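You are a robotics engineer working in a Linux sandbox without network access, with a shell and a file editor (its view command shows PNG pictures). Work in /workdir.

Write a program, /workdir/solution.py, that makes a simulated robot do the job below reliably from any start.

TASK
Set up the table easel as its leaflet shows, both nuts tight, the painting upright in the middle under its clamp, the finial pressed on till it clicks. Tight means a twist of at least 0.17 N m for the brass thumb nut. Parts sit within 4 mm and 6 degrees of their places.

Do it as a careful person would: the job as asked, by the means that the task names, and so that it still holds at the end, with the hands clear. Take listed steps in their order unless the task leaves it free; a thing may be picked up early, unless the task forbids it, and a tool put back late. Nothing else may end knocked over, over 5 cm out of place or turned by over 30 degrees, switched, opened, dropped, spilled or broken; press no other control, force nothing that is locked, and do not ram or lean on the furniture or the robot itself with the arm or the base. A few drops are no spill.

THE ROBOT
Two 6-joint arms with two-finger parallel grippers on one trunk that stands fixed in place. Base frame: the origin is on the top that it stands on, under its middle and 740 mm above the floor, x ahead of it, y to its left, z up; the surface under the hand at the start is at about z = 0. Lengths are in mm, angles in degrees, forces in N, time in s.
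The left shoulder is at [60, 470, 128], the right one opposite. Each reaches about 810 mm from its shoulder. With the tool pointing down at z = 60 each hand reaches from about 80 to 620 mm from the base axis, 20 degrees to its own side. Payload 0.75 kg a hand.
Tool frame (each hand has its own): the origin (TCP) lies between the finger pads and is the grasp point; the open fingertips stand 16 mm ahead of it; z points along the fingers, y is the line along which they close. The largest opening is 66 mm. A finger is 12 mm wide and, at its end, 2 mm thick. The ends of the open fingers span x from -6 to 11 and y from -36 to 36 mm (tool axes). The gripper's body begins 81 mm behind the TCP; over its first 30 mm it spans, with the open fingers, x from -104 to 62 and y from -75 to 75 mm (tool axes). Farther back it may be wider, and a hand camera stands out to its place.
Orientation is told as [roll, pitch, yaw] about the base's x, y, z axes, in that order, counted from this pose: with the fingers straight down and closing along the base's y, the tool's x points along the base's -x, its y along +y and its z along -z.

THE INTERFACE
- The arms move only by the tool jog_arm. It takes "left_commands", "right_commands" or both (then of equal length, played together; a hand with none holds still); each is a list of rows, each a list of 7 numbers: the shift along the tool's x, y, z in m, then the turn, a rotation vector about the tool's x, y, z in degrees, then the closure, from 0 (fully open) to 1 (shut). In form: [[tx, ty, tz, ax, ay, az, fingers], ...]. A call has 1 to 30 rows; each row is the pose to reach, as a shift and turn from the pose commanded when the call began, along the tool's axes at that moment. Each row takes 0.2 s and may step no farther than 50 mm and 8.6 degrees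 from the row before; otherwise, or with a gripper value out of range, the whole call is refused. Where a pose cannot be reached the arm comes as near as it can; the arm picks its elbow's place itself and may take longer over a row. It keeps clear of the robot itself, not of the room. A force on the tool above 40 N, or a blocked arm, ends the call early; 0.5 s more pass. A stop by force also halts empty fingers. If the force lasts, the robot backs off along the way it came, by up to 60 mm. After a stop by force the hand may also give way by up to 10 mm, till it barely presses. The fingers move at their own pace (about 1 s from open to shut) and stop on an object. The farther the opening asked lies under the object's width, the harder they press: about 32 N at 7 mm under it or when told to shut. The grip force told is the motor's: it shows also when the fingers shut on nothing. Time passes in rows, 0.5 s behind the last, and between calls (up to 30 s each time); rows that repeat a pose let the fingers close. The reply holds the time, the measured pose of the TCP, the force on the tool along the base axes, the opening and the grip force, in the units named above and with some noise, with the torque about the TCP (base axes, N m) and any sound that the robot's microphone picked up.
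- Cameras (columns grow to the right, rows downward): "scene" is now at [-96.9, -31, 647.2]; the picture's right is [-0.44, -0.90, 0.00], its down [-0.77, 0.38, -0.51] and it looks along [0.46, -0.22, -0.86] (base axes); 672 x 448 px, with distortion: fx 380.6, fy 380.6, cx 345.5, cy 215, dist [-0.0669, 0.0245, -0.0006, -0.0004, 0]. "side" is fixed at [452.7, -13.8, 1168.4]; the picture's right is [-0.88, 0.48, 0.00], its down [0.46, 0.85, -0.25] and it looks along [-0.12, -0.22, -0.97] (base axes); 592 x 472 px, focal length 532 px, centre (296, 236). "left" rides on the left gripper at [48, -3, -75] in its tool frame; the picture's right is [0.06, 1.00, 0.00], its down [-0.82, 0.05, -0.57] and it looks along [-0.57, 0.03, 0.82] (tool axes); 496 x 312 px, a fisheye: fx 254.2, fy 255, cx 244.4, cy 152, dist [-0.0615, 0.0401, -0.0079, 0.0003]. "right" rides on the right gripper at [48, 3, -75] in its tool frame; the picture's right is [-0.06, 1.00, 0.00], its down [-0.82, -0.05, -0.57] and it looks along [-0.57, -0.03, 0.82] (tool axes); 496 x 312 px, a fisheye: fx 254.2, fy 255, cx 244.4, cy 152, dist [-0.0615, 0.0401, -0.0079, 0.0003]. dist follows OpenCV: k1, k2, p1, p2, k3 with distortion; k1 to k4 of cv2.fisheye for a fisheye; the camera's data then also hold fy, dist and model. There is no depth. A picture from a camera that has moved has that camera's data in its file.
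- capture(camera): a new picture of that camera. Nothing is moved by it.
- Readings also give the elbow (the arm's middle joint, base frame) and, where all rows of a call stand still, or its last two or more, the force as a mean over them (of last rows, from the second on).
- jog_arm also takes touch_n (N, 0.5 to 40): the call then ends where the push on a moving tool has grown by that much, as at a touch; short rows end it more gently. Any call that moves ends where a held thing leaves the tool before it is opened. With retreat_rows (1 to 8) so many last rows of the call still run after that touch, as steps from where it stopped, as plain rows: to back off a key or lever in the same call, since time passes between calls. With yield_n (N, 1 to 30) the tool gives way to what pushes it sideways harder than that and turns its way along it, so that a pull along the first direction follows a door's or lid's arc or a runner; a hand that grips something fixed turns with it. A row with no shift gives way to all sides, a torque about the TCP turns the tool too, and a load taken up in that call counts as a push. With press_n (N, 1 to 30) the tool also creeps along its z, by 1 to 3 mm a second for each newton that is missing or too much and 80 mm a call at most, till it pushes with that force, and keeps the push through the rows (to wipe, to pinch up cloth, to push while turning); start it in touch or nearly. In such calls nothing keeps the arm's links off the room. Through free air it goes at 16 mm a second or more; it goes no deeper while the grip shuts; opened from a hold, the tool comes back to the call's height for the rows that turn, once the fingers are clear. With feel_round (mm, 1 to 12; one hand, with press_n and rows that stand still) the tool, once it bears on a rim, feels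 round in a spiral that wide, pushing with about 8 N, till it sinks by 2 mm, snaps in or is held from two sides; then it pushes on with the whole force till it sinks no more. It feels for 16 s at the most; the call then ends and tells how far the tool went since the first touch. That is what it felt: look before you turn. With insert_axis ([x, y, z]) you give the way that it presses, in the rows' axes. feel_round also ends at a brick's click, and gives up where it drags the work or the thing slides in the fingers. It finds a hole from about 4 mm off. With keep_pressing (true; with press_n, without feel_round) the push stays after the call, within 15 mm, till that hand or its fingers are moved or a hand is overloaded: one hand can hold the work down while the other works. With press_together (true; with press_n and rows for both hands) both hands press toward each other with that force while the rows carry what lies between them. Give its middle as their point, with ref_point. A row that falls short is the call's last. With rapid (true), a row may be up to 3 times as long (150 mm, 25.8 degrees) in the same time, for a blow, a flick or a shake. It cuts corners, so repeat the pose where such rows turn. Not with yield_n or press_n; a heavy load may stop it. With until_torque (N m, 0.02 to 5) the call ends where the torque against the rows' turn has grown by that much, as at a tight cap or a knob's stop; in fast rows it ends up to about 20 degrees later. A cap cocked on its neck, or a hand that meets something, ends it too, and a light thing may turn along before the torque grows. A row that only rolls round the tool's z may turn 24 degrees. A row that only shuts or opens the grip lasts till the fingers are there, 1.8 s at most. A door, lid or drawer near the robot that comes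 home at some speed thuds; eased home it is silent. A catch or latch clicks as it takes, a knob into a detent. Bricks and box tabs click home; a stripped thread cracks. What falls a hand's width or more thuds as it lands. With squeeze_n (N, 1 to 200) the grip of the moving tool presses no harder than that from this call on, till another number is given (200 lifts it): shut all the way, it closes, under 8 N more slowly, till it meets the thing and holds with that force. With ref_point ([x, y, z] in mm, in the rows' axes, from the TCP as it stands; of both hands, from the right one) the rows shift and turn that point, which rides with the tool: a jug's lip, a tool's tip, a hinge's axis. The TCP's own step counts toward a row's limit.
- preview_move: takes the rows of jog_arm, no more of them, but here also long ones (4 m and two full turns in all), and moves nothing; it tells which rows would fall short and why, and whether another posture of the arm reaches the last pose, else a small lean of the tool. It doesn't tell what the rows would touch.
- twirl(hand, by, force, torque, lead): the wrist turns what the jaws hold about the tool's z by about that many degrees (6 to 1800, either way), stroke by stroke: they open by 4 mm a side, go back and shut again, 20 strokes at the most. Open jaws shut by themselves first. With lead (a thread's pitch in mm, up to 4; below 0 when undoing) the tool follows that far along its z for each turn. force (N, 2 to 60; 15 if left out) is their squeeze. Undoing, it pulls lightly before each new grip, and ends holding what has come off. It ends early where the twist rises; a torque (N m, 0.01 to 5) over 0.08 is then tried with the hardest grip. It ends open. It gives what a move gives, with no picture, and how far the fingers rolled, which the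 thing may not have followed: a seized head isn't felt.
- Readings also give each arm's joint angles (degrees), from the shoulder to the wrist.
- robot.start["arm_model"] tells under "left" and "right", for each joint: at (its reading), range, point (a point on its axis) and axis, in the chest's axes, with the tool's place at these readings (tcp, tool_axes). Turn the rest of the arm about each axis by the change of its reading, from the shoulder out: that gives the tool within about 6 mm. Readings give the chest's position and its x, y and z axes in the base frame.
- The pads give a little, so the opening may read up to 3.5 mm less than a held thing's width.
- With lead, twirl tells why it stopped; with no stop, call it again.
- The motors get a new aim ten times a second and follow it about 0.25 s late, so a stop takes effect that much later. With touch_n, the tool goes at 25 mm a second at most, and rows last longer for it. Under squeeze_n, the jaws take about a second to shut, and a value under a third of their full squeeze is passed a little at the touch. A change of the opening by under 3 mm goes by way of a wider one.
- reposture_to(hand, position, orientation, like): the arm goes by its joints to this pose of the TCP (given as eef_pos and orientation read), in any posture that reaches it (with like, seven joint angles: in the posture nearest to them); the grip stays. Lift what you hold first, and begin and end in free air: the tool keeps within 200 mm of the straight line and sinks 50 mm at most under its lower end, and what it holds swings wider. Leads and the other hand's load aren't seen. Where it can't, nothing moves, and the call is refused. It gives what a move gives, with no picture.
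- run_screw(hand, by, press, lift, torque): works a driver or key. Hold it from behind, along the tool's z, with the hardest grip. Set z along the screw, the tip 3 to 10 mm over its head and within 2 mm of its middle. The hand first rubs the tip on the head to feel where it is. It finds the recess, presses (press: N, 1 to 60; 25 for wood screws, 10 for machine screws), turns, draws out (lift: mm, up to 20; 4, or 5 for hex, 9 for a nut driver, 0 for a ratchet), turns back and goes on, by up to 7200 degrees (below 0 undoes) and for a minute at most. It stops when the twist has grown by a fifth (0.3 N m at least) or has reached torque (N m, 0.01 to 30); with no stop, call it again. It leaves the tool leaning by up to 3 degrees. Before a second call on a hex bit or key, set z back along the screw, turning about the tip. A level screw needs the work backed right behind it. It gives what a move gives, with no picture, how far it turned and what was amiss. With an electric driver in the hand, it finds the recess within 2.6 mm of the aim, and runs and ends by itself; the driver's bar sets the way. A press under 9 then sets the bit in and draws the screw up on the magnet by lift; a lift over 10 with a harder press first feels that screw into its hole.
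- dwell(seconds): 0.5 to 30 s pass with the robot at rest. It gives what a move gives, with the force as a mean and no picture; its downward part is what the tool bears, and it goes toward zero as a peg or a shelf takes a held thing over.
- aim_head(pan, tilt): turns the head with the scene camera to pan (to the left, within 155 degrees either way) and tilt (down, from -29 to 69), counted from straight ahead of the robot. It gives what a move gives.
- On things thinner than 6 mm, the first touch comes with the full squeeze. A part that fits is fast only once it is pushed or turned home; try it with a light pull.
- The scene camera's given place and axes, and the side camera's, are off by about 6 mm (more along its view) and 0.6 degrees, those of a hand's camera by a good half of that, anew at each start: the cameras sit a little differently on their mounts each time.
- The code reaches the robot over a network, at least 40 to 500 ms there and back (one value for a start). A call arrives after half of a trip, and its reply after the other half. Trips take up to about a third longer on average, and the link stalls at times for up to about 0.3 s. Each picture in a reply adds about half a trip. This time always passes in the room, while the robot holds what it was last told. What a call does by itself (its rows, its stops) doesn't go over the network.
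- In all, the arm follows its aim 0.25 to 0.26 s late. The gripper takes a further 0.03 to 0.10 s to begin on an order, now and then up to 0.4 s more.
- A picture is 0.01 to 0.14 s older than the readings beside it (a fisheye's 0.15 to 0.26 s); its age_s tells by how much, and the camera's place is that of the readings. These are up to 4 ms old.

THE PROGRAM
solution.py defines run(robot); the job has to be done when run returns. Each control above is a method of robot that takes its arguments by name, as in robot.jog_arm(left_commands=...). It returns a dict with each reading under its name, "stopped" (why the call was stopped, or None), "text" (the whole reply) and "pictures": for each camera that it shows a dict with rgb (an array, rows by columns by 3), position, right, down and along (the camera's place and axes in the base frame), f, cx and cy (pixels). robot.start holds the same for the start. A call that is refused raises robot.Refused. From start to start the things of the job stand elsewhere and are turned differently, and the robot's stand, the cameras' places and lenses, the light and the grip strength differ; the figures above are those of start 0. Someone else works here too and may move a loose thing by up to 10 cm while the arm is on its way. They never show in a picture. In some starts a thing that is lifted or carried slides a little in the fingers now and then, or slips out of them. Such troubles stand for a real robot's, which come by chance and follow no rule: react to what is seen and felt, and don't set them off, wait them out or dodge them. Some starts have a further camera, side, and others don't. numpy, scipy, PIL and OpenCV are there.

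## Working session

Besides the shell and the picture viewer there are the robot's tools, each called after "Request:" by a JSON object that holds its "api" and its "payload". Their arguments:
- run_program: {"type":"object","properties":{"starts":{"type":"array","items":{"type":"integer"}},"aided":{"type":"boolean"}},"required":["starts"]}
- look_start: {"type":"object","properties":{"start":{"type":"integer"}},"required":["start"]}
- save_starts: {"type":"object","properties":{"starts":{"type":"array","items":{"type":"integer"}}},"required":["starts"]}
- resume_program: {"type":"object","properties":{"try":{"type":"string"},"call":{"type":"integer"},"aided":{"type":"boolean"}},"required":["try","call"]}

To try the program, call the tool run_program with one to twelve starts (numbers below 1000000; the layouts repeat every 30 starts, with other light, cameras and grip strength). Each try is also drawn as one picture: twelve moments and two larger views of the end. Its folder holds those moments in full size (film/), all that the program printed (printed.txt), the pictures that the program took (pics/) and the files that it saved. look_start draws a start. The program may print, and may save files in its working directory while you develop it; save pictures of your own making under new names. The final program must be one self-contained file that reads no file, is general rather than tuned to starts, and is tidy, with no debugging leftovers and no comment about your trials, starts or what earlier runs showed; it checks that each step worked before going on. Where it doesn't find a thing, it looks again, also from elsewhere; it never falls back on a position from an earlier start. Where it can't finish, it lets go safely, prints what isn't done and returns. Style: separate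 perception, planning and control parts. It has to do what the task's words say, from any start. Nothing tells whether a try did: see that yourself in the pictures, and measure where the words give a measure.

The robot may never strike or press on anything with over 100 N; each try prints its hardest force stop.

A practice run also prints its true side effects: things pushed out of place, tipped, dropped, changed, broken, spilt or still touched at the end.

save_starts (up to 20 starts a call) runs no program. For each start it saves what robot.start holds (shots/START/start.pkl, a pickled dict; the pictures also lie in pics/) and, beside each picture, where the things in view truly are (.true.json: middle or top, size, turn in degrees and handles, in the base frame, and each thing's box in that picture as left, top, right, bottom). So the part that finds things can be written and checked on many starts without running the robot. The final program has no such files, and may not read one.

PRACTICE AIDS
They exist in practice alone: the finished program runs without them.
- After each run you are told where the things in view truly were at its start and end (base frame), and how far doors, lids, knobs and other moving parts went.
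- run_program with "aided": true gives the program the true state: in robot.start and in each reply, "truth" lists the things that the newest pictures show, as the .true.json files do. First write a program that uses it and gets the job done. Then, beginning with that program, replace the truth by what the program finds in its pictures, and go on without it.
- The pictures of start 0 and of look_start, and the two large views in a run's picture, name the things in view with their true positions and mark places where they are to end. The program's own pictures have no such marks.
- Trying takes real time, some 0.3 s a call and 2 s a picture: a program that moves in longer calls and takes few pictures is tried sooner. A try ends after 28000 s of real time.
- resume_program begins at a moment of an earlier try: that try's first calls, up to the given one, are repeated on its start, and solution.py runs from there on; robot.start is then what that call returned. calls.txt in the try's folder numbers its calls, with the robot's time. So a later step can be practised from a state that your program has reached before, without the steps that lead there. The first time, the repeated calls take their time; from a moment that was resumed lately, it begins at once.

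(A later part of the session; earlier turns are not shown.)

```bash
cd /workdir; cat src/p15_robot.py src/p20_parts.py
```

```text
# ----------------------------------------------------------------------------
# The robot's build: kinematics, bulk and hand cameras
# ----------------------------------------------------------------------------
SIDES = ("right", "left")
SHOULDER = {"right": np.array([60.0, -470.0, 128.0]), "left": np.array([60.0, 470.0, 128.0])}
JOINT_SIGNS = {"right": np.ones(6), "left": np.array([-1.0, 1, 1, -1, 1, -1])}
ELBOW_BEND, UPPER_ARM, FOREARM, HAND = 59.55, 300.0, 300.0, 199.7
JOINT_RANGES = np.array([[-120, 120], [-45, 67], [20, 165], [-140, 140], [12, 123], [-171, 171]], float)
POINTING_DOWN = spin(Y, 180)
FULL_OPENING = 66.0
PINCH = np.array([2.5, 0.0, 10.0])
"""The point between the fingers, a little behind their tips, that is put on a part's grasp point."""


def link_frames(side, joints):
    """Frames of the waist, upper arm, elbow, forearm, wrist and tool."""
    waist = pose(SHOULDER[side]) @ spin(Z, joints[0])
    upper = waist @ spin(Y, joints[1])
    elbow = upper @ shift(ELBOW_BEND, 0, UPPER_ARM) @ spin(Y, joints[2] - 90)
    fore = elbow @ spin(X, joints[3])
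    wrist = fore @ shift(FOREARM) @ spin(Y, joints[4])
    return waist, upper, elbow, fore, wrist, wrist @ spin(X, joints[5]) @ shift(HAND) @ spin(Y, 90)


def tool_at(side, joints):
    return link_frames(side, joints)[-1]


def joint_rates(side, joints):
    """How the tool shifts and turns (base axes) for a degree of each joint."""
    frames = link_frames(side, joints)
    axes = np.array([frame[:3, column] for frame, column in zip(frames, (2, 1, 1, 0, 1, 2))])
    levers = np.array([frames[-1][:3, 3] - frame[:3, 3] for frame in frames])
    return np.r_[np.radians(np.cross(axes, levers)).T, axes.T]


def joints_for(side, tool):
    """The elbow-up joint angles that put the tool there, or None beyond the arm's length."""
    wrist = tool[:3, 3] - HAND * tool[:3, 2] - SHOULDER[side]
    reach, upper = np.linalg.norm(wrist), np.hypot(ELBOW_BEND, UPPER_ARM)
    if not 60 < reach < upper + FOREARM - 0.1:
        return None
    bend = np.arctan2(ELBOW_BEND, UPPER_ARM)
    at_shoulder = np.arccos((upper ** 2 + reach ** 2 - FOREARM ** 2) / (2 * upper * reach))
    at_elbow = np.arccos((upper ** 2 + FOREARM ** 2 - reach ** 2) / (2 * upper * FOREARM))
    arm = np.degrees([np.arctan2(wrist[1], wrist[0]), np.arccos(wrist[2] / reach) - at_shoulder - bend,
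                      np.pi - at_elbow + bend])
    rest = (turn(Z * arm[0]) @ turn(Y * (arm[1] + arm[2] - 90))).T @ tool[:3, :3] @ turn(Y * -90)
    hand = [np.arctan2(rest[1, 0], -rest[2, 0]), np.arccos(np.clip(rest[0, 0], -1, 1)),
            np.arctan2(rest[0, 1], rest[0, 2])]
    return np.r_[arm, np.degrees(hand)]


def sag_and_friction(side, joints):
    """By how much each joint hangs off its aim, and how far it trails a moving aim."""
    waist, _, elbow, _, wrist, tool = link_frames(side, joints)
    levers = apply(inverse(waist), [elbow[:3, 3], wrist[:3, 3], apply(tool, -110 * Z)])[:, 0]
    load = levers @ (0.75, 0.35, 1.0) / 580
    return np.array([0, 1.15 * load, 0.35, 0, 0, 0]), np.array([0.15, 0.95 * abs(load), 0.4, 0.16, 0.22, 0.2])


def octagon(width, zs):
    strip = Bulk.of([(-width / 2, width / 2), (-0.21 * width, 0.21 * width), zs])
    return Bulk.joined(strip.at(spin(Z, yaw)) for yaw in (0, 45, 90, 135))


SHOULDER_BULK = Bulk.of([(-28, 28), (-48, 48), (-58, 26)])
UPPER_ARM_BULK = Bulk.of([(-18, 18), (-20, 20), (70, 318)], [(10, 95), (-48, 48), (270, 328)])
FOREARM_BULK = Bulk.of([(0, 200), (-45, 45), (-32, 32)], [(200, 325), (-48, 48), (-35, 35)])
WRIST_BULK = Bulk.of([(-25, 75), (-42, 42), (-45, 45)])
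PEDESTAL_BULK = Bulk.joined([octagon(194, (-128, -118)), octagon(136, (-128, -56)), Bulk.of([(-190, 0), (-50, 50), (-128, -70)])])
HAND_BULK = Bulk.of([(-32, 32), (-75, 75), (-111, -69)], [(-40, 30), (-32, 32), (-170, -111)],
                    [(-106, -32), (-25, 25), (-142, -88)], [(20, 64), (-13, 13), (-96, -67)])
FINGER_SLICES = np.array([[(-4, 10), (0, 5), (8, 17)], [(-8, 13), (0.5, 10), (-3, 8)], [(-13, 16), (1.5, 16), (-16, -3)],
                          [(-19, 20), (3, 24), (-32, -16)], [(-26, 27), (4, 42), (-69, -32)]], float)
FINGER_BULKS = [Bulk.of(*(FINGER_SLICES * np.array([1, sign, 1])[:, None])) for sign in (1, -1)]
GUARD_BALLS = np.array([(x, sign * y, z, radius) for sign in (1, -1)
                        for x, y, z, radius in ((-25, 48, -135, 66), (-6, 37, -51, 32), (2, 38, 4, 14))], float)


def guard_gap(side, tool):
    """At the most, how far the hand is from the zone round its pedestal that the robot itself keeps it out of."""
    centres = apply(tool, GUARD_BALLS[:, :3])
    beside = np.linalg.norm(centres[:, :2] - SHOULDER[side][:2], axis=1) - 99
    return np.min(np.hypot(np.maximum(beside, 0), np.maximum(centres[:, 2] - 79, 0)) - GUARD_BALLS[:, 3])


def fingers_bulk(opening):
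    return Bulk.joined(bulk.at(shift(y=sign * opening / 2)) for bulk, sign in zip(FINGER_BULKS, (1, -1)))


def arm_bulks(side, joints, load):
    """The bulks of the shoulder, upper arm, forearm and hand; load rides along, and is told in the tool's axes."""
    waist, upper, _, fore, wrist, tool = link_frames(side, joints)
    return (SHOULDER_BULK.at(waist), UPPER_ARM_BULK.at(upper), FOREARM_BULK.at(fore),
            Bulk.joined([WRIST_BULK.at(wrist), HAND_BULK.at(tool), load.at(tool)]))


def camera_mount(sign):
    axes = np.array([[0.06 * sign, 0.998, 0], [-0.817, 0.049 * sign, -0.575], [-0.574, 0.034 * sign, 0.818]])
    return pose((48, -3 * sign, -75), Rotation.from_matrix(axes.T).as_matrix())


NOMINAL_MOUNT = {"right": camera_mount(-1), "left": camera_mount(1)}
FINGER_LINES = np.array([[[8.52, 33.35, 17.51], [-1.18, 32.96, 16.44]], [[-3.0, 33.53, 16.44], [-24.69, 39.27, -47.38]],
                         [[6.24, 39.42, 18.35], [16.06, 58.2, -28.59]], [[4.78, 40.09, -26.55], [8.69, 40.96, -43.65]],
                         [[10.22, 40.52, -43.8], [18.56, 42.23, -52.8]], [[17.83, 41.6, -55.02], [6.51, 41.44, -55.13]]])
OPEN_FINGERS = Wires(np.r_[FINGER_LINES, FINGER_LINES * (1, -1, 1)])
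FINGER_HULLS = ([(9.5, -0.5, 18.5), (-2, -0.5, 18), (9.5, 2, 18.5), (-2, 2, 18), (22, 4, -38), (22, 17, -25),
                 (22, 24, -38), (-25, 5.5, -52), (-25, 24, -52)],
                [(21, 3.5, -37), (27, 4.5, -45), (27, 5, -56), (21, 25, -37), (27, 25, -45), (27, 25, -56), (-25, 5.5, -52),
                 (-25, 25, -52), (22, 6, -82), (-22, 6, -82), (22, 40, -82), (-22, 40, -82)])
FINGERS = [Shape([polyhedron(np.multiply(points, (1, sign, 1))) for points in FINGER_HULLS]) for sign in (1, -1)]


def finger_blockers(mount, opening):
    """The fingers as things that hide others, in the hand camera's axes."""
    return [(finger, inverse(mount) @ shift(y=sign * opening / 2)) for finger, sign in zip(FINGERS, (1, -1))]
# ----------------------------------------------------------------------------
# The kit: its parts, how they may be gripped, and the leaflet's steps
# A part's axes: origin in the middle of its foot, x to the right, y to the back, z up.
# ----------------------------------------------------------------------------
Grasp = collections.namedtuple("Grasp", "tool width cost")


def grasps(point, width, yaws, tilts, cost=0.0, pinch=PINCH):
    """Ways to pinch a part at a point: at yaw 0 the fingers close along its y; a tilt raises the hand's camera."""
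    result = []
    for yaw, tilt in itertools.product(yaws, tilts):
        hand = spin(Z, yaw) @ POINTING_DOWN @ spin(Y, tilt) @ pose(-pinch)
        height = max(point[2], TIP_CLEARANCE - fingers_bulk(width).at(hand).lowest())
        result.append(Grasp(shift(point[0], point[1], height) @ hand, width, cost + max(tilt / 35, -tilt / 18)))
    return result


class Kind:
    """A sort of part. Its symmetry is the turn about z that leaves it as it was, 0 for a round one."""

    def __init__(self, name, shape, colour, symmetry, ways=()):
        self.name, self.shape, self.colour, self.symmetry = name, shape, colour, symmetry
        self.turns = [spin(Z, yaw) for yaw in np.arange(0, 360, symmetry or 15)]
        self.grasps = [grasp for grasp in ways if HAND_BULK.at(grasp.tool).gap(shape.bulk) > 3]


TIP_CLEARANCE = 2.5
SLIGHT, ASKANCE = (0, 15, -15, 28, -28), (0, 14, 40, 58)
"""Tilts of the hand. Between the ones named askance, its camera looks along a tall part and can't see the foot."""
BEAM = shift(0, 22.5, 52) @ spin(X, -10)
POST_XS = (-50.0, 50.0)
RED_HOLE, BLUE_HOLE, RECESS = (68.0, -60.5), (96.0, -36.5), (-75.0, -52.5)

BASE = Kind("base", Shape(
    [bar(224, 165, (2, 22)), bar(150, 34, (-38, 0), frame=BEAM)],
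    [*(bar(17, 17, (-24, 0), x, 0, BEAM) for x in POST_XS), rod(9, (6, 22), *RED_HOLE), rod(9, (6, 22), *BLUE_HOLE),
     rod(42, (12, 22), *RECESS)]), "light wood", 360)
POST = Kind("post", Shape([bevelled(16, 16, 129, 1.3), turned([(2.9, 129), (2.9, 154), (2, 155)])]), "light wood", 90,
            grasps((0, 0, 108), 16, [0], ASKANCE))
COLLAR = Kind("collar", Shape([bar(26, 26, (0, 22))], [bar(17.5, 17.5, (0, 22))]), "dark wood", 90,
              grasps((0, 0, 13), 26, [0], SLIGHT + (-40,)))
LEDGE = Kind("ledge", Shape(
    [block((-80, 80), (-2.4, 25), (0, 16)), block((-80, 80), (-25, -2.4), (0, 10)), block((-80, 80), (-25, -20), (10, 16))],
    [*(bar(18, 17.2, (0, 16), x, 11) for x in POST_XS), bar(23.6, 13.2, (5, 16), 0, 11)]), "light wood", 360,
             grasps((0, 0, 9), 50, [0, 180], SLIGHT))
RAIL = Kind("head rail", Shape([bar(136, 26.6, (0, 14))], [*(rod(7.2, (0, 14), x) for x in POST_XS), bar(23.6, 13.2, (0, 14))]),
            "light wood", 180, grasps((0, 0, 9), 26.6, [0], SLIGHT))
NUT = Kind("nut", Shape([rod(23.5, (0, 14))], [rod(6.4, (0, 14))]), "brass", 0,
           grasps((0, 0, 10), 23.5, [0], SLIGHT + (40, -40), pinch=PINCH * Z))
MAST = Kind("mast", Shape([bevelled(22, 12, 190, 2.3), turned([(3.5, 190), (3.5, 199), (2.5, 200)])]), "dark wood", 180,
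            grasps((0, 0, 140), 22, [90], ASKANCE) + grasps((0, 0, 140), 12, [0], ASKANCE, cost=0.5))
PAINTING = Kind("painting", Shape([bar(130, 14, (0, 150))]), "painted", 360,
                [grasp for x, yaw in ((-46, 0), (46, 180)) for grasp in grasps((x, 0, 134), 14, [yaw], (0, 8, -12))
                 + grasps((-x, 0, 134), 14, [yaw], (54, 66))])
CLAMP = Kind("clamp", Shape(
    [block((-20, 20), (-1.8, 24.5), (0, 20)), block((-20, 20), (-19.7, -1.8), (5.5, 20)),
     block((-20, 20), (-24.5, -19.7), (0, 20))], [bar(23.8, 13.7, (0, 20), 0, 11.5)]), "light wood", 360,
             grasps((0, 9, 14), 40, [90, 270], SLIGHT) + grasps((0, 0, 12), 49, [0, 180], SLIGHT, cost=1))
FINIAL = Kind("finial", Shape([turned([(10, 0), (11, 3), (11, 11), (9.6, 15.6), (6.4, 19.1), (2, 21)])]), "light wood", 0,
              grasps((0, 0, 9), 22, [0], SLIGHT))
DIPPER = Kind("dipper", Shape([turned([(19.3, 0), (20, 38)])], [rod(34, (4, 38))]), "green", 0,
              grasps((0, 0, 27), 40, [0], SLIGHT + (40, -40)))
BRUSH_SHAPE = Shape([turned([(4, 0), (3.95, 60), (3.6, 88), (3, 106)]), turned([(3, 106), (3.6, 113), (2.65, 121), (0.55, 128)])])
RED_BRUSH, BLUE_BRUSH = (Kind(colour + " brush", BRUSH_SHAPE, colour, 0, grasps((0, 0, 72), 7.6, [0], ASKANCE))
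                         for colour in ("red", "blue"))
RACK = Kind("rack", Shape([bar(60, 260, (0, 26))]), "white", 180)
STAND = Kind("stand", Shape([bar(90, 50, (0, 25))]), "white", 180)
IN_RACK = [(RED_BRUSH, -105.7), (BLUE_BRUSH, -60.7), (POST, -10.7), (POST, 44.3), (MAST, 99.3)]
RACK_FLOOR, STAND_FLOOR = 6.0, 8.0

Step = collections.namedtuple("Step", "name kind place gates entry slide snug", defaults=(0.0, np.eye(4)))
"""A part's place in the base's axes, and its gates: the parts that guide it there, each with the point where its
close fit begins. Then two heights over that place: where it first comes level with the easel, and from where it may
be left to slide down by itself. Last, how it is nudged as it is set down."""


def on_beam(name, kind, place, gates, *rest, **named):
    return Step(name, kind, BEAM @ shift(*place), [(guide, apply(BEAM, point)) for guide, point in gates], *rest, **named)


def on_base(name, kind, spot, floor):
    return Step(name, kind, shift(*spot, floor), [("base", np.array([*spot, 22.0]))], 22 - floor)


def on_table(kind):
    return Step(kind.name, kind, None, [], 0.0)


BASE_STEP = on_table(BASE)._replace(place=np.eye(4))
HANDS = list(zip(("left", "right"), POST_XS))
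SHOULDERS, STUDS = ([(hand + " post", (x, 0, height)) for hand, x in HANDS] for height in (104, 130.5))
STEPS = [
    *(on_beam(hand + " post", POST, (x, 0, -24), [("base", (x, 0, 0))], 24) for hand, x in HANDS),
    *(on_beam(hand + " collar", COLLAR, (x, 0, 0), [gate], 131, 55) for (hand, x), gate in zip(HANDS, SHOULDERS)),
    on_beam("ledge", LEDGE, (0, -11, 22), SHOULDERS, 109, 45),
    on_beam("head rail", RAIL, (0, 0, 105), STUDS, 26),
    *(on_beam(hand + " nut", NUT, (x, 0, 119), [gate], 12) for (hand, x), gate in zip(HANDS, STUDS)),
    on_beam("mast", MAST, (0, 0, 27), [("head rail", (0, 0, 119)), ("ledge", (0, 0, 38))], 106),
    on_beam("painting", PAINTING, (0, -21.5, 32), [("ledge", (0, -21.5, 38))], 6, snug=shift(y=2.5) @ spin(X, 2)),
    on_beam("clamp", CLAMP, (0, -11.5, 176.5), [("mast", (0, 0, 216))], 50.5, snug=shift(y=1.5)),
    on_beam("finial", FINIAL, (0, 0, 217), [("mast", (0, 0, 226.5))], 10),
    on_base("dipper", DIPPER, RECESS, 12),
    on_base("red brush", RED_BRUSH, RED_HOLE, 6),
    on_base("blue brush", BLUE_BRUSH, BLUE_HOLE, 6)]


class Thing:
    """A part in the room, where it was last seen. Once it is on the easel, step tells where it belongs."""

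    def __init__(self, kind, frame):
        self.kind, self.frame, self.step = kind, frame, None
        self.failed_picks = []

    @property
    def bulk(self):
        return self.kind.shape.bulk.at(self.frame)
```

```bash
cd /workdir; cat src/p30_vision.py src/p35_calib.py
```

```text
# ----------------------------------------------------------------------------
# Perception: lenses, and the fit of a shape's edges to a picture
# ----------------------------------------------------------------------------
class View:
    """One picture with its lens. Points are given in the camera's own axes."""

    ZOOM = 2
    GAMMA = 2.2

    def __init__(self, picture, place=None, doubt=np.zeros((6, 6)), blockers=()):
        """The camera's place may be known better than it is told; doubt is its covariance."""
        self.doubt, self.blockers = doubt, list(blockers)
        self.rgb = np.asarray(picture["rgb"], np.float32)
        self.size = np.array(self.rgb.shape[1::-1])
        self.focal = np.array([picture["f"], picture.get("fy", picture["f"])], float)
        self.centre = np.array([picture["cx"], picture["cy"]], float)
        self.fisheye = picture.get("model") == "fisheye"
        self.dist = np.array(picture.get("dist", np.zeros(5)), float)
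        u, _, vt = np.linalg.svd(np.array([picture["right"], picture["down"], picture["along"]], float).T)
        self.pose = pose(picture["position"], u @ vt) if place is None else place
        red, green, blue = np.moveaxis(cv2.GaussianBlur((self.rgb / 255) ** self.GAMMA, (0, 0), 0.6), 2, 0)
        channels = np.dstack([(red + green + blue) / 3, red - blue, green - (red + blue) / 2])
        self.level = self.GAMMA * (cv2.GaussianBlur(channels[..., 0], (0, 0), 1.5) + 0.18 ** self.GAMMA)
        large = cv2.resize(channels, None, fx=self.ZOOM, fy=self.ZOOM, interpolation=cv2.INTER_CUBIC)
        self.slopes = [cv2.Sobel(large, cv2.CV_32F, i, 1 - i, scale=self.ZOOM / 8) for i in (1, 0)]

    def _fisheye_gain(self, angle):
        return np.polyval(np.r_[self.dist[3::-1], 1], angle ** 2)

    def _distort(self, x, y):
        k1, k2, p1, p2, k3 = self.dist
        r2 = np.minimum(x * x + y * y, 4.0)
        gain = 1 + r2 * (k1 + r2 * (k2 + r2 * k3))
        return x * gain + 2 * p1 * x * y + p2 * (r2 + 2 * x * x), y * gain + p1 * (r2 + 2 * y * y) + 2 * p2 * x * y

    def project(self, points):
        x, y, z = np.moveaxis(points, -1, 0)
        if self.fisheye:
            off_axis = np.maximum(np.hypot(x, y), 1e-9)
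            angle = np.minimum(np.arctan2(off_axis, z), 1.4)
            scale = angle * self._fisheye_gain(angle) / off_axis
            x, y = x * scale, y * scale
        else:
            x, y = self._distort(x / np.maximum(z, 1e-3), y / np.maximum(z, 1e-3))
        return np.stack([x, y], axis=-1) * self.focal + self.centre

    def rays(self, pixels):
        seen_x, seen_y = np.moveaxis((np.asarray(pixels, float) - self.centre) / self.focal, -1, 0)
        if self.fisheye:
            seen = angle = np.maximum(np.hypot(seen_x, seen_y), 1e-9)
            for _ in range(8):
                angle = seen / self._fisheye_gain(angle)
            return np.stack([seen_x * np.sin(angle) / seen, seen_y * np.sin(angle) / seen, np.cos(angle)], axis=-1)
        x, y = seen_x, seen_y
        for _ in range(10):
            bent_x, bent_y = self._distort(x, y)
            x, y = x + seen_x - bent_x, y + seen_y - bent_y
        return unit(np.stack([x, y, np.ones_like(x)], axis=-1))

    def shows(self, pixels, margin=3):
        inside = np.all((pixels > margin) & (pixels < self.size - 1 - margin), axis=-1)
        if self.fisheye:
            inside &= np.linalg.norm((pixels - self.centre) / self.focal, axis=-1) < 0.97
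        return inside

    def colours(self, pixels):
        return sample(self.rgb, pixels)

    def edge_strength(self, pixels, normals):
        """How sharply the colour changes across the normals, and only across them, at rows of pixels."""
        along_x, along_y = (sample(slope, (pixels + 0.5) * self.ZOOM - 0.5) for slope in self.slopes)
        nx, ny = normals[..., :1], normals[..., 1:]
        across = np.linalg.norm(along_x * nx + along_y * ny, axis=-1)
        along = np.linalg.norm(along_y * nx - along_x * ny, axis=-1)
        return np.maximum(across - 0.7 * along, 0)

    def edge_merits(self):
        """For each direction of the normal, a map of how much each pixel looks like an edge (0 to 1)."""
        along_x, along_y = (cv2.resize(slope, tuple(self.size), interpolation=cv2.INTER_AREA) for slope in self.slopes)
        xx, xy, yy = ((a * b).sum(axis=2) for a, b in ((along_x, along_x), (along_x, along_y), (along_y, along_y)))
        maps = []
        for angle in np.arange(DIRECTIONS) * np.pi / DIRECTIONS:
            cos, sin = np.float32(np.cos(angle)), np.float32(np.sin(angle))
            across = np.maximum(xx * cos * cos + 2 * xy * cos * sin + yy * sin * sin, 0)
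            contrast = np.maximum(np.sqrt(across) - 0.7 * np.sqrt(np.maximum(xx + yy - across, 0)), 0) / self.level
            maps.append(np.pad(contrast / (contrast + CLEAR_EDGE), MARGIN))
        return np.array(maps)

    def slid_merits(self, pixels, normals, extent):
        """The mean merit of edge pixels, for every slide of them all by up to extent (columns, rows)."""
        direction = np.round(np.arctan2(normals[:, 1], normals[:, 0]) * DIRECTIONS / np.pi).astype(int) % DIRECTIONS
        windows = np.lib.stride_tricks.sliding_window_view(self.edge_merits, tuple(2 * extent[::-1] + 1), axis=(1, 2))
        corner = np.clip(np.round(pixels).astype(int) + MARGIN - extent, 0, np.array(windows.shape[2:0:-1]) - 1)
        return windows[direction, corner[:, 1], corner[:, 0]].mean(axis=0)


DIRECTIONS, MARGIN = 12, 60
FAINT_EDGE, CLEAR_EDGE, SWELL = 0.018, 0.07, 0.25


def sample(image, pixels):
    """The image's values at an array of (column, row) places."""
    flat = np.asarray(pixels, np.float32).reshape(-1, 2)
    width = 4096
    grid = np.resize(flat, (len(flat) // width + 1, width, 2))
    values = cv2.remap(image, grid, None, cv2.INTER_LINEAR, borderMode=cv2.BORDER_REPLICATE)
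    return values.reshape((-1,) + image.shape[2:])[:len(flat)].reshape(np.shape(pixels)[:-1] + image.shape[2:])


def visible_edges(view, shape, frame, blockers=()):
    """Edge points, tangents and outward directions (in the shape's axes) that the view shows with the shape at frame."""
    eye = inverse(frame)[:3, 3]
    points, tangents, outward = shape.edges(eye)
    pixels = view.project(apply(frame, points))
    keep = np.flatnonzero(view.shows(pixels) & (np.linalg.norm(np.cross(tangents, unit(eye - points)), axis=1) > 0.06))
    lifted = (points + 0.15 * outward)[keep]
    hidden = shape.hides(lifted, eye)
    for other, other_frame in blockers:
        relative = inverse(other_frame) @ frame
        hidden |= other.hides(apply(relative, lifted), apply(relative, eye))
    keep = keep[~hidden]
    keep = keep[np.sort(np.unique(np.round(pixels[keep]) @ (1, 4096), return_index=True)[1])]
    return points[keep], tangents[keep], outward[keep]


def edge_pixels(view, frames, points, tangents):
    """Where edge points lie in the picture, and the normals there; for one frame or a stack of them."""
    rotation, position = np.swapaxes(frames[..., :3, :3], -1, -2), frames[..., None, :3, 3]
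    pixels = view.project(points @ rotation + position)
    along = unit(view.project((points + 0.2 * tangents) @ rotation + position) - pixels)
    return pixels, np.stack([-along[..., 1], along[..., 0]], axis=-1)


def find_edges(view, pixels, normals, reach):
    """For each pixel, the offset along its normal to the likeliest edge, and that edge's clearness (0 to 1)."""
    steps = np.arange(-reach - 0.5, reach + 0.75, 0.5)
    places = pixels[:, None] + steps[:, None] * normals[:, None]
    strength = view.edge_strength(places, normals[:, None])
    before, at, after = strength[:, :-2], strength[:, 1:-1], strength[:, 2:]
    contrast = at / sample(view.level, places[:, 1:-1])
    merit = ((at >= before) & (at > after)) * np.sqrt(contrast) * np.exp(-0.5 * (steps[1:-1] / (0.7 * reach)) ** 2)
    rows, best = np.arange(len(pixels)), merit.argmax(axis=1)
    before, at, after = before[rows, best], at[rows, best], after[rows, best]
    offsets = steps[1:-1][best] + 0.25 * (after - before) / np.maximum(2 * at - before - after, 1e-6)
    clearness = np.clip((contrast[rows, best] - FAINT_EDGE) / (CLEAR_EDGE - FAINT_EDGE), 0, 1) * (merit[rows, best] > 0)
    return np.where(clearness > 0, offsets, 0), clearness


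def pixel_rates(view, frame, points):
    """How points move in the picture with a twist of their shape: an array of points by 2 by 6."""
    pixels = view.project(apply(frame, points))
    return np.stack([view.project(apply(frame @ from_twist(0.01 * twist), points)) - pixels for twist in np.eye(6)], -1) / 0.01


def edge_rates(view, frame, points, normals, outward):
    """How edge points move along their normals with a twist of their shape and, seventh, as it swells."""
    rates = np.einsum("ni,nij->nj", normals, pixel_rates(view, frame, points))
    return np.c_[rates, (rates[:, :3] * outward).sum(axis=1)]


def with_swell(covariance):
    """The information of a prior on a shape's twist and on how much fatter it shows than it is."""
    information = np.pad(np.linalg.inv(covariance), (0, 1))
    information[6, 6] = SWELL ** -2
    return information


def spreads(*sigmas):
    return np.diag(np.square(np.array(sigmas, float)))


def carried(covariance, frame):
    """A twist's covariance, told anew for a frame that rides along and lies at frame."""
    back = frame[:3, :3].T
    lever = np.cross(np.eye(3), frame[:3, 3]).T * np.pi / 180
    adjoint = np.block([[back, back @ lever], [np.zeros((3, 3)), back]])
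    return adjoint @ covariance @ adjoint.T


ROUGH, FINE = spreads(10, 10, 0.3, 0.2, 0.2, 7), spreads(2, 2, 0.3, 0.2, 0.2, 2)
PLAY, STUCK = spreads(0.7, 0.7, 0.4, 1.2, 1.2, 1.5), spreads(1, 1, 9, 2, 2, 2)
GRIP, SLIP = spreads(0.9, 0.5, 0.7, 1.5, 2.5, 1.5), spreads(3, 0.6, 4, 1.5, 5, 1.5)
"""Covariances: of a part on the table, seen from afar and from near; of one on the easel, seated or maybe not;
and of one in the fingers, as taken or maybe slipped, told in the tool's axes at the pinch."""

Fit = collections.namedtuple("Fit", "frame covariance share count")


def fit_shape(view, shape, guess, covariance, blockers=(), start=None, reaches=(5, 3.5, 2.5, 2, 1.5)):
    """Lays the shape's edges on the picture's. The guess and its covariance weigh in as prior knowledge.

    The fit tells the frame, its covariance, and the share and count of edge points that were matched.
    """
    prior = with_swell(covariance)
    frame = guess if start is None else start
    information, matched = prior, np.zeros(1)
    for reach in reaches:
        points, tangents, outward = visible_edges(view, shape, frame, blockers)
        if len(points) < 8:
            return Fit(guess, covariance, 0.0, 0)
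        pixels, normals = edge_pixels(view, frame, points, tangents)
        offsets, clearness = find_edges(view, pixels, normals, reach)
        rates = edge_rates(view, frame, points, normals, outward)
        away = np.r_[to_twist(inverse(guess) @ frame), 0]
        change = np.zeros(7)
        for softness in np.array([0.7, 0.45, 0.3, 0.3]) * reach:
            weights = clearness / (1 + ((offsets - rates @ change) / softness) ** 2) ** 2
            information = prior + rates.T @ (rates * weights[:, None])
            change = np.linalg.solve(information, rates.T @ (weights * offsets) - prior @ away)
        frame = frame @ from_twist(change[:6])
        matched = (clearness > 0.1) & (np.abs(offsets - rates @ change) < 0.8)
    return Fit(frame, np.linalg.inv(information)[:6, :6], matched.mean(), int(matched.sum()))


def search_shape(view, shape, guess, covariance, blockers=(), tries=3):
    """Like fit_shape, for a guess that may be far off: first slides the edges over the picture, in steps along
    the doubt that changes their pattern the most."""
    points, tangents, _ = visible_edges(view, shape, guess, blockers)
    if len(points) < 8:
        return Fit(guess, covariance, 0.0, 0)
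    every = max(1, len(points) // 150)
    points, tangents = points[::every], tangents[::every]
    root = np.linalg.cholesky(covariance)
    rates = pixel_rates(view, guess, points) @ root
    slide_rates = rates.mean(axis=0)
    _, gains, doubts = np.linalg.svd((rates - slide_rates).reshape(-1, 6) / np.sqrt(len(points)), full_matrices=False)
    scatter = slide_rates @ doubts[1:].T @ doubts[1:] @ slide_rates.T + np.eye(2)
    extent = np.minimum(np.ceil(3 * np.sqrt(np.diag(scatter))), MARGIN).astype(int)
    slides = np.stack(np.meshgrid(*(np.arange(-side, side + 1) for side in extent)), axis=-1).reshape(-1, 2)
    distances = np.einsum("ni,ij,nj->n", slides, np.linalg.inv(scatter), slides)
    twist_for_slide = root @ doubts[1:].T @ doubts[1:] @ slide_rates.T @ np.linalg.inv(scatter)
    count = min(int(2.7 * gains[0] / 1.3), 25)
    starts = []
    for amount in np.arange(-count, count + 1) * 2.7 / (count + 0.5):
        frame = guess @ from_twist(amount * root @ doubts[0])
        pixels, normals = edge_pixels(view, frame, points, tangents)
        scores = view.slid_merits(pixels, normals, extent).ravel() * np.exp(-0.012 * (distances + amount ** 2))
        for _ in range(tries):
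            best = scores.argmax()
            starts.append((scores[best], frame, pixels.mean(axis=0) + slides[best], twist_for_slide @ slides[best]))
            scores = scores * (np.abs(slides - slides[best]).max(axis=1) > 3)
    fits = []
    for _, frame, aim, twist in sorted(starts, key=lambda start: -start[0])[:tries]:
        frame = moved(frame, guess[:3, :3] @ twist[:3]) @ pose(rotation=turn(twist[3:]))
        centre = apply(frame, points.mean(axis=0))
        miss = aim - view.project(apply(frame, points)).mean(axis=0)
        frame = moved(frame, view.rays(view.project(centre) + miss) * np.linalg.norm(centre) - centre)
        fits.append(fit_shape(view, shape, guess, covariance, blockers, frame))
    prior = np.linalg.inv(covariance)
    aways = [to_twist(inverse(guess) @ fit.frame) for fit in fits]
    return max(zip(fits, aways), key=lambda pair: pair[0].share - 0.003 * pair[1] @ prior @ pair[1])[0]


def locate(view, kind, frame, doubt, others=(), tries=3, rides_along=False):
    """Searches for a part about a frame in the room, with the other things in the way; the fit is told in the room."""
    to_camera = inverse(view.pose)
    guess = to_camera @ frame
    blockers = view.blockers + [(other.kind.shape, to_camera @ other.frame) for other in others]
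    fit = search_shape(view, kind.shape, guess, doubt if rides_along else doubt + carried(view.doubt, guess), blockers, tries)
    return fit._replace(frame=view.pose @ fit.frame)


def steadied(fit, frame, doubt):
    """The fit's frame drawn toward another that is known within a doubt; None if the two can't be the same."""
    away = to_twist(inverse(frame) @ fit.frame)
    weighed = np.linalg.solve(doubt + fit.covariance, away)
    return frame @ from_twist(doubt @ weighed) if away @ weighed < 16 else None


def doubt_left(view, kind, frame, doubt, blockers, point):
    """The variances along a part's axes that would stay for a point of it if the view showed the part at frame."""
    points, tangents, outward = visible_edges(view, kind.shape, frame, blockers)
    rates = edge_rates(view, frame, points, edge_pixels(view, frame, points, tangents)[1], outward)
    return np.diag(carried(np.linalg.inv(with_swell(doubt) + 0.5 * rates.T @ rates)[:6, :6], pose(point)))[:3]
# ----------------------------------------------------------------------------
# Perception: what an arm's joint readings and its camera's mount are off by
# ----------------------------------------------------------------------------
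MOUNT_DOUBT = spreads(4, 4, 7, 0.3, 0.3, 0.3)
POSE_NOISE = spreads(0.45, 0.45, 0.45, 0.1, 0.1, 0.1)


def whitener(covariance):
    return np.linalg.inv(np.linalg.cholesky(covariance))


class Calibration:
    """Fits the joints' offsets, the camera's mount and the base's place on the table to sightings of the base."""

    def __init__(self, side, base, base_sigmas):
        self.side, self.rough_base = side, base
        self.sigmas = np.array([0.6, 0.6, 0.6, 3, 3, 3, *np.sqrt(np.diag(MOUNT_DOUBT)), *base_sigmas])
        self.state, self.covariance = np.zeros(15), spreads(*self.sigmas)
        self.sightings, self.fingers = [], None

    def unpacked(self, state):
        return state[:6], NOMINAL_MOUNT[self.side] @ from_twist(state[6:12]), self.rough_base @ lying(*state[12:])

    def base_in_camera(self, state, reading):
        offsets, mount, base = self.unpacked(state)
        return inverse(tool_at(self.side, reading + offsets) @ mount) @ base

    def expected(self, reading):
        """Where the camera should see the base at these joint readings, and the covariance of that."""
        frame = self.base_in_camera(self.state, reading)
        rates = np.array([to_twist(inverse(frame) @ self.base_in_camera(self.state + 0.01 * step, reading)) / 0.01
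                          for step in np.eye(15)]).T
        return frame, rates @ self.covariance @ rates.T + carried(POSE_NOISE, frame)

    def residuals(self, state):
        parts = [state / self.sigmas]
        for reading, frame, weight in self.sightings:
            parts.append(weight @ to_twist(inverse(frame) @ self.base_in_camera(state, reading)))
        if self.fingers:
            miss = to_twist(inverse(self.unpacked(state)[1] @ self.fingers.frame))
            parts.append(whitener(self.fingers.covariance) @ miss)
        return np.concatenate(parts)

    def add(self, view, reading, others):
        """Takes up a picture made with open fingers; tells whether the base showed in it."""
        tool = inverse(NOMINAL_MOUNT[self.side])
        fingers = search_shape(view, OPEN_FINGERS, tool, carried(MOUNT_DOUBT, tool), tries=6)
        if fingers.share > (self.fingers.share if self.fingers else 0.6):
            self.fingers = fingers
            self.solve()
        guess, doubt = self.expected(reading)
        _, mount, base = self.unpacked(self.state)
        blockers = finger_blockers(mount, FULL_OPENING)
        blockers += [(other.kind.shape, guess @ inverse(base) @ other.frame) for other in others]
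        fit = search_shape(view, BASE.shape, guess, 2 * doubt + spreads(1, 1, 1, 0.3, 0.3, 0.3), blockers, tries=8)
        if fit.share < 0.62 or fit.count < 120:
            return False
        self.sightings.append((reading, fit.frame, whitener(fit.covariance + carried(POSE_NOISE, fit.frame))))
        self.solve()
        return True

    def solve(self):
        result = least_squares(self.residuals, self.state, loss="soft_l1", f_scale=2.5, xtol=1e-4)
        self.state, self.covariance = result.x, np.linalg.inv(result.jac.T @ result.jac)
```

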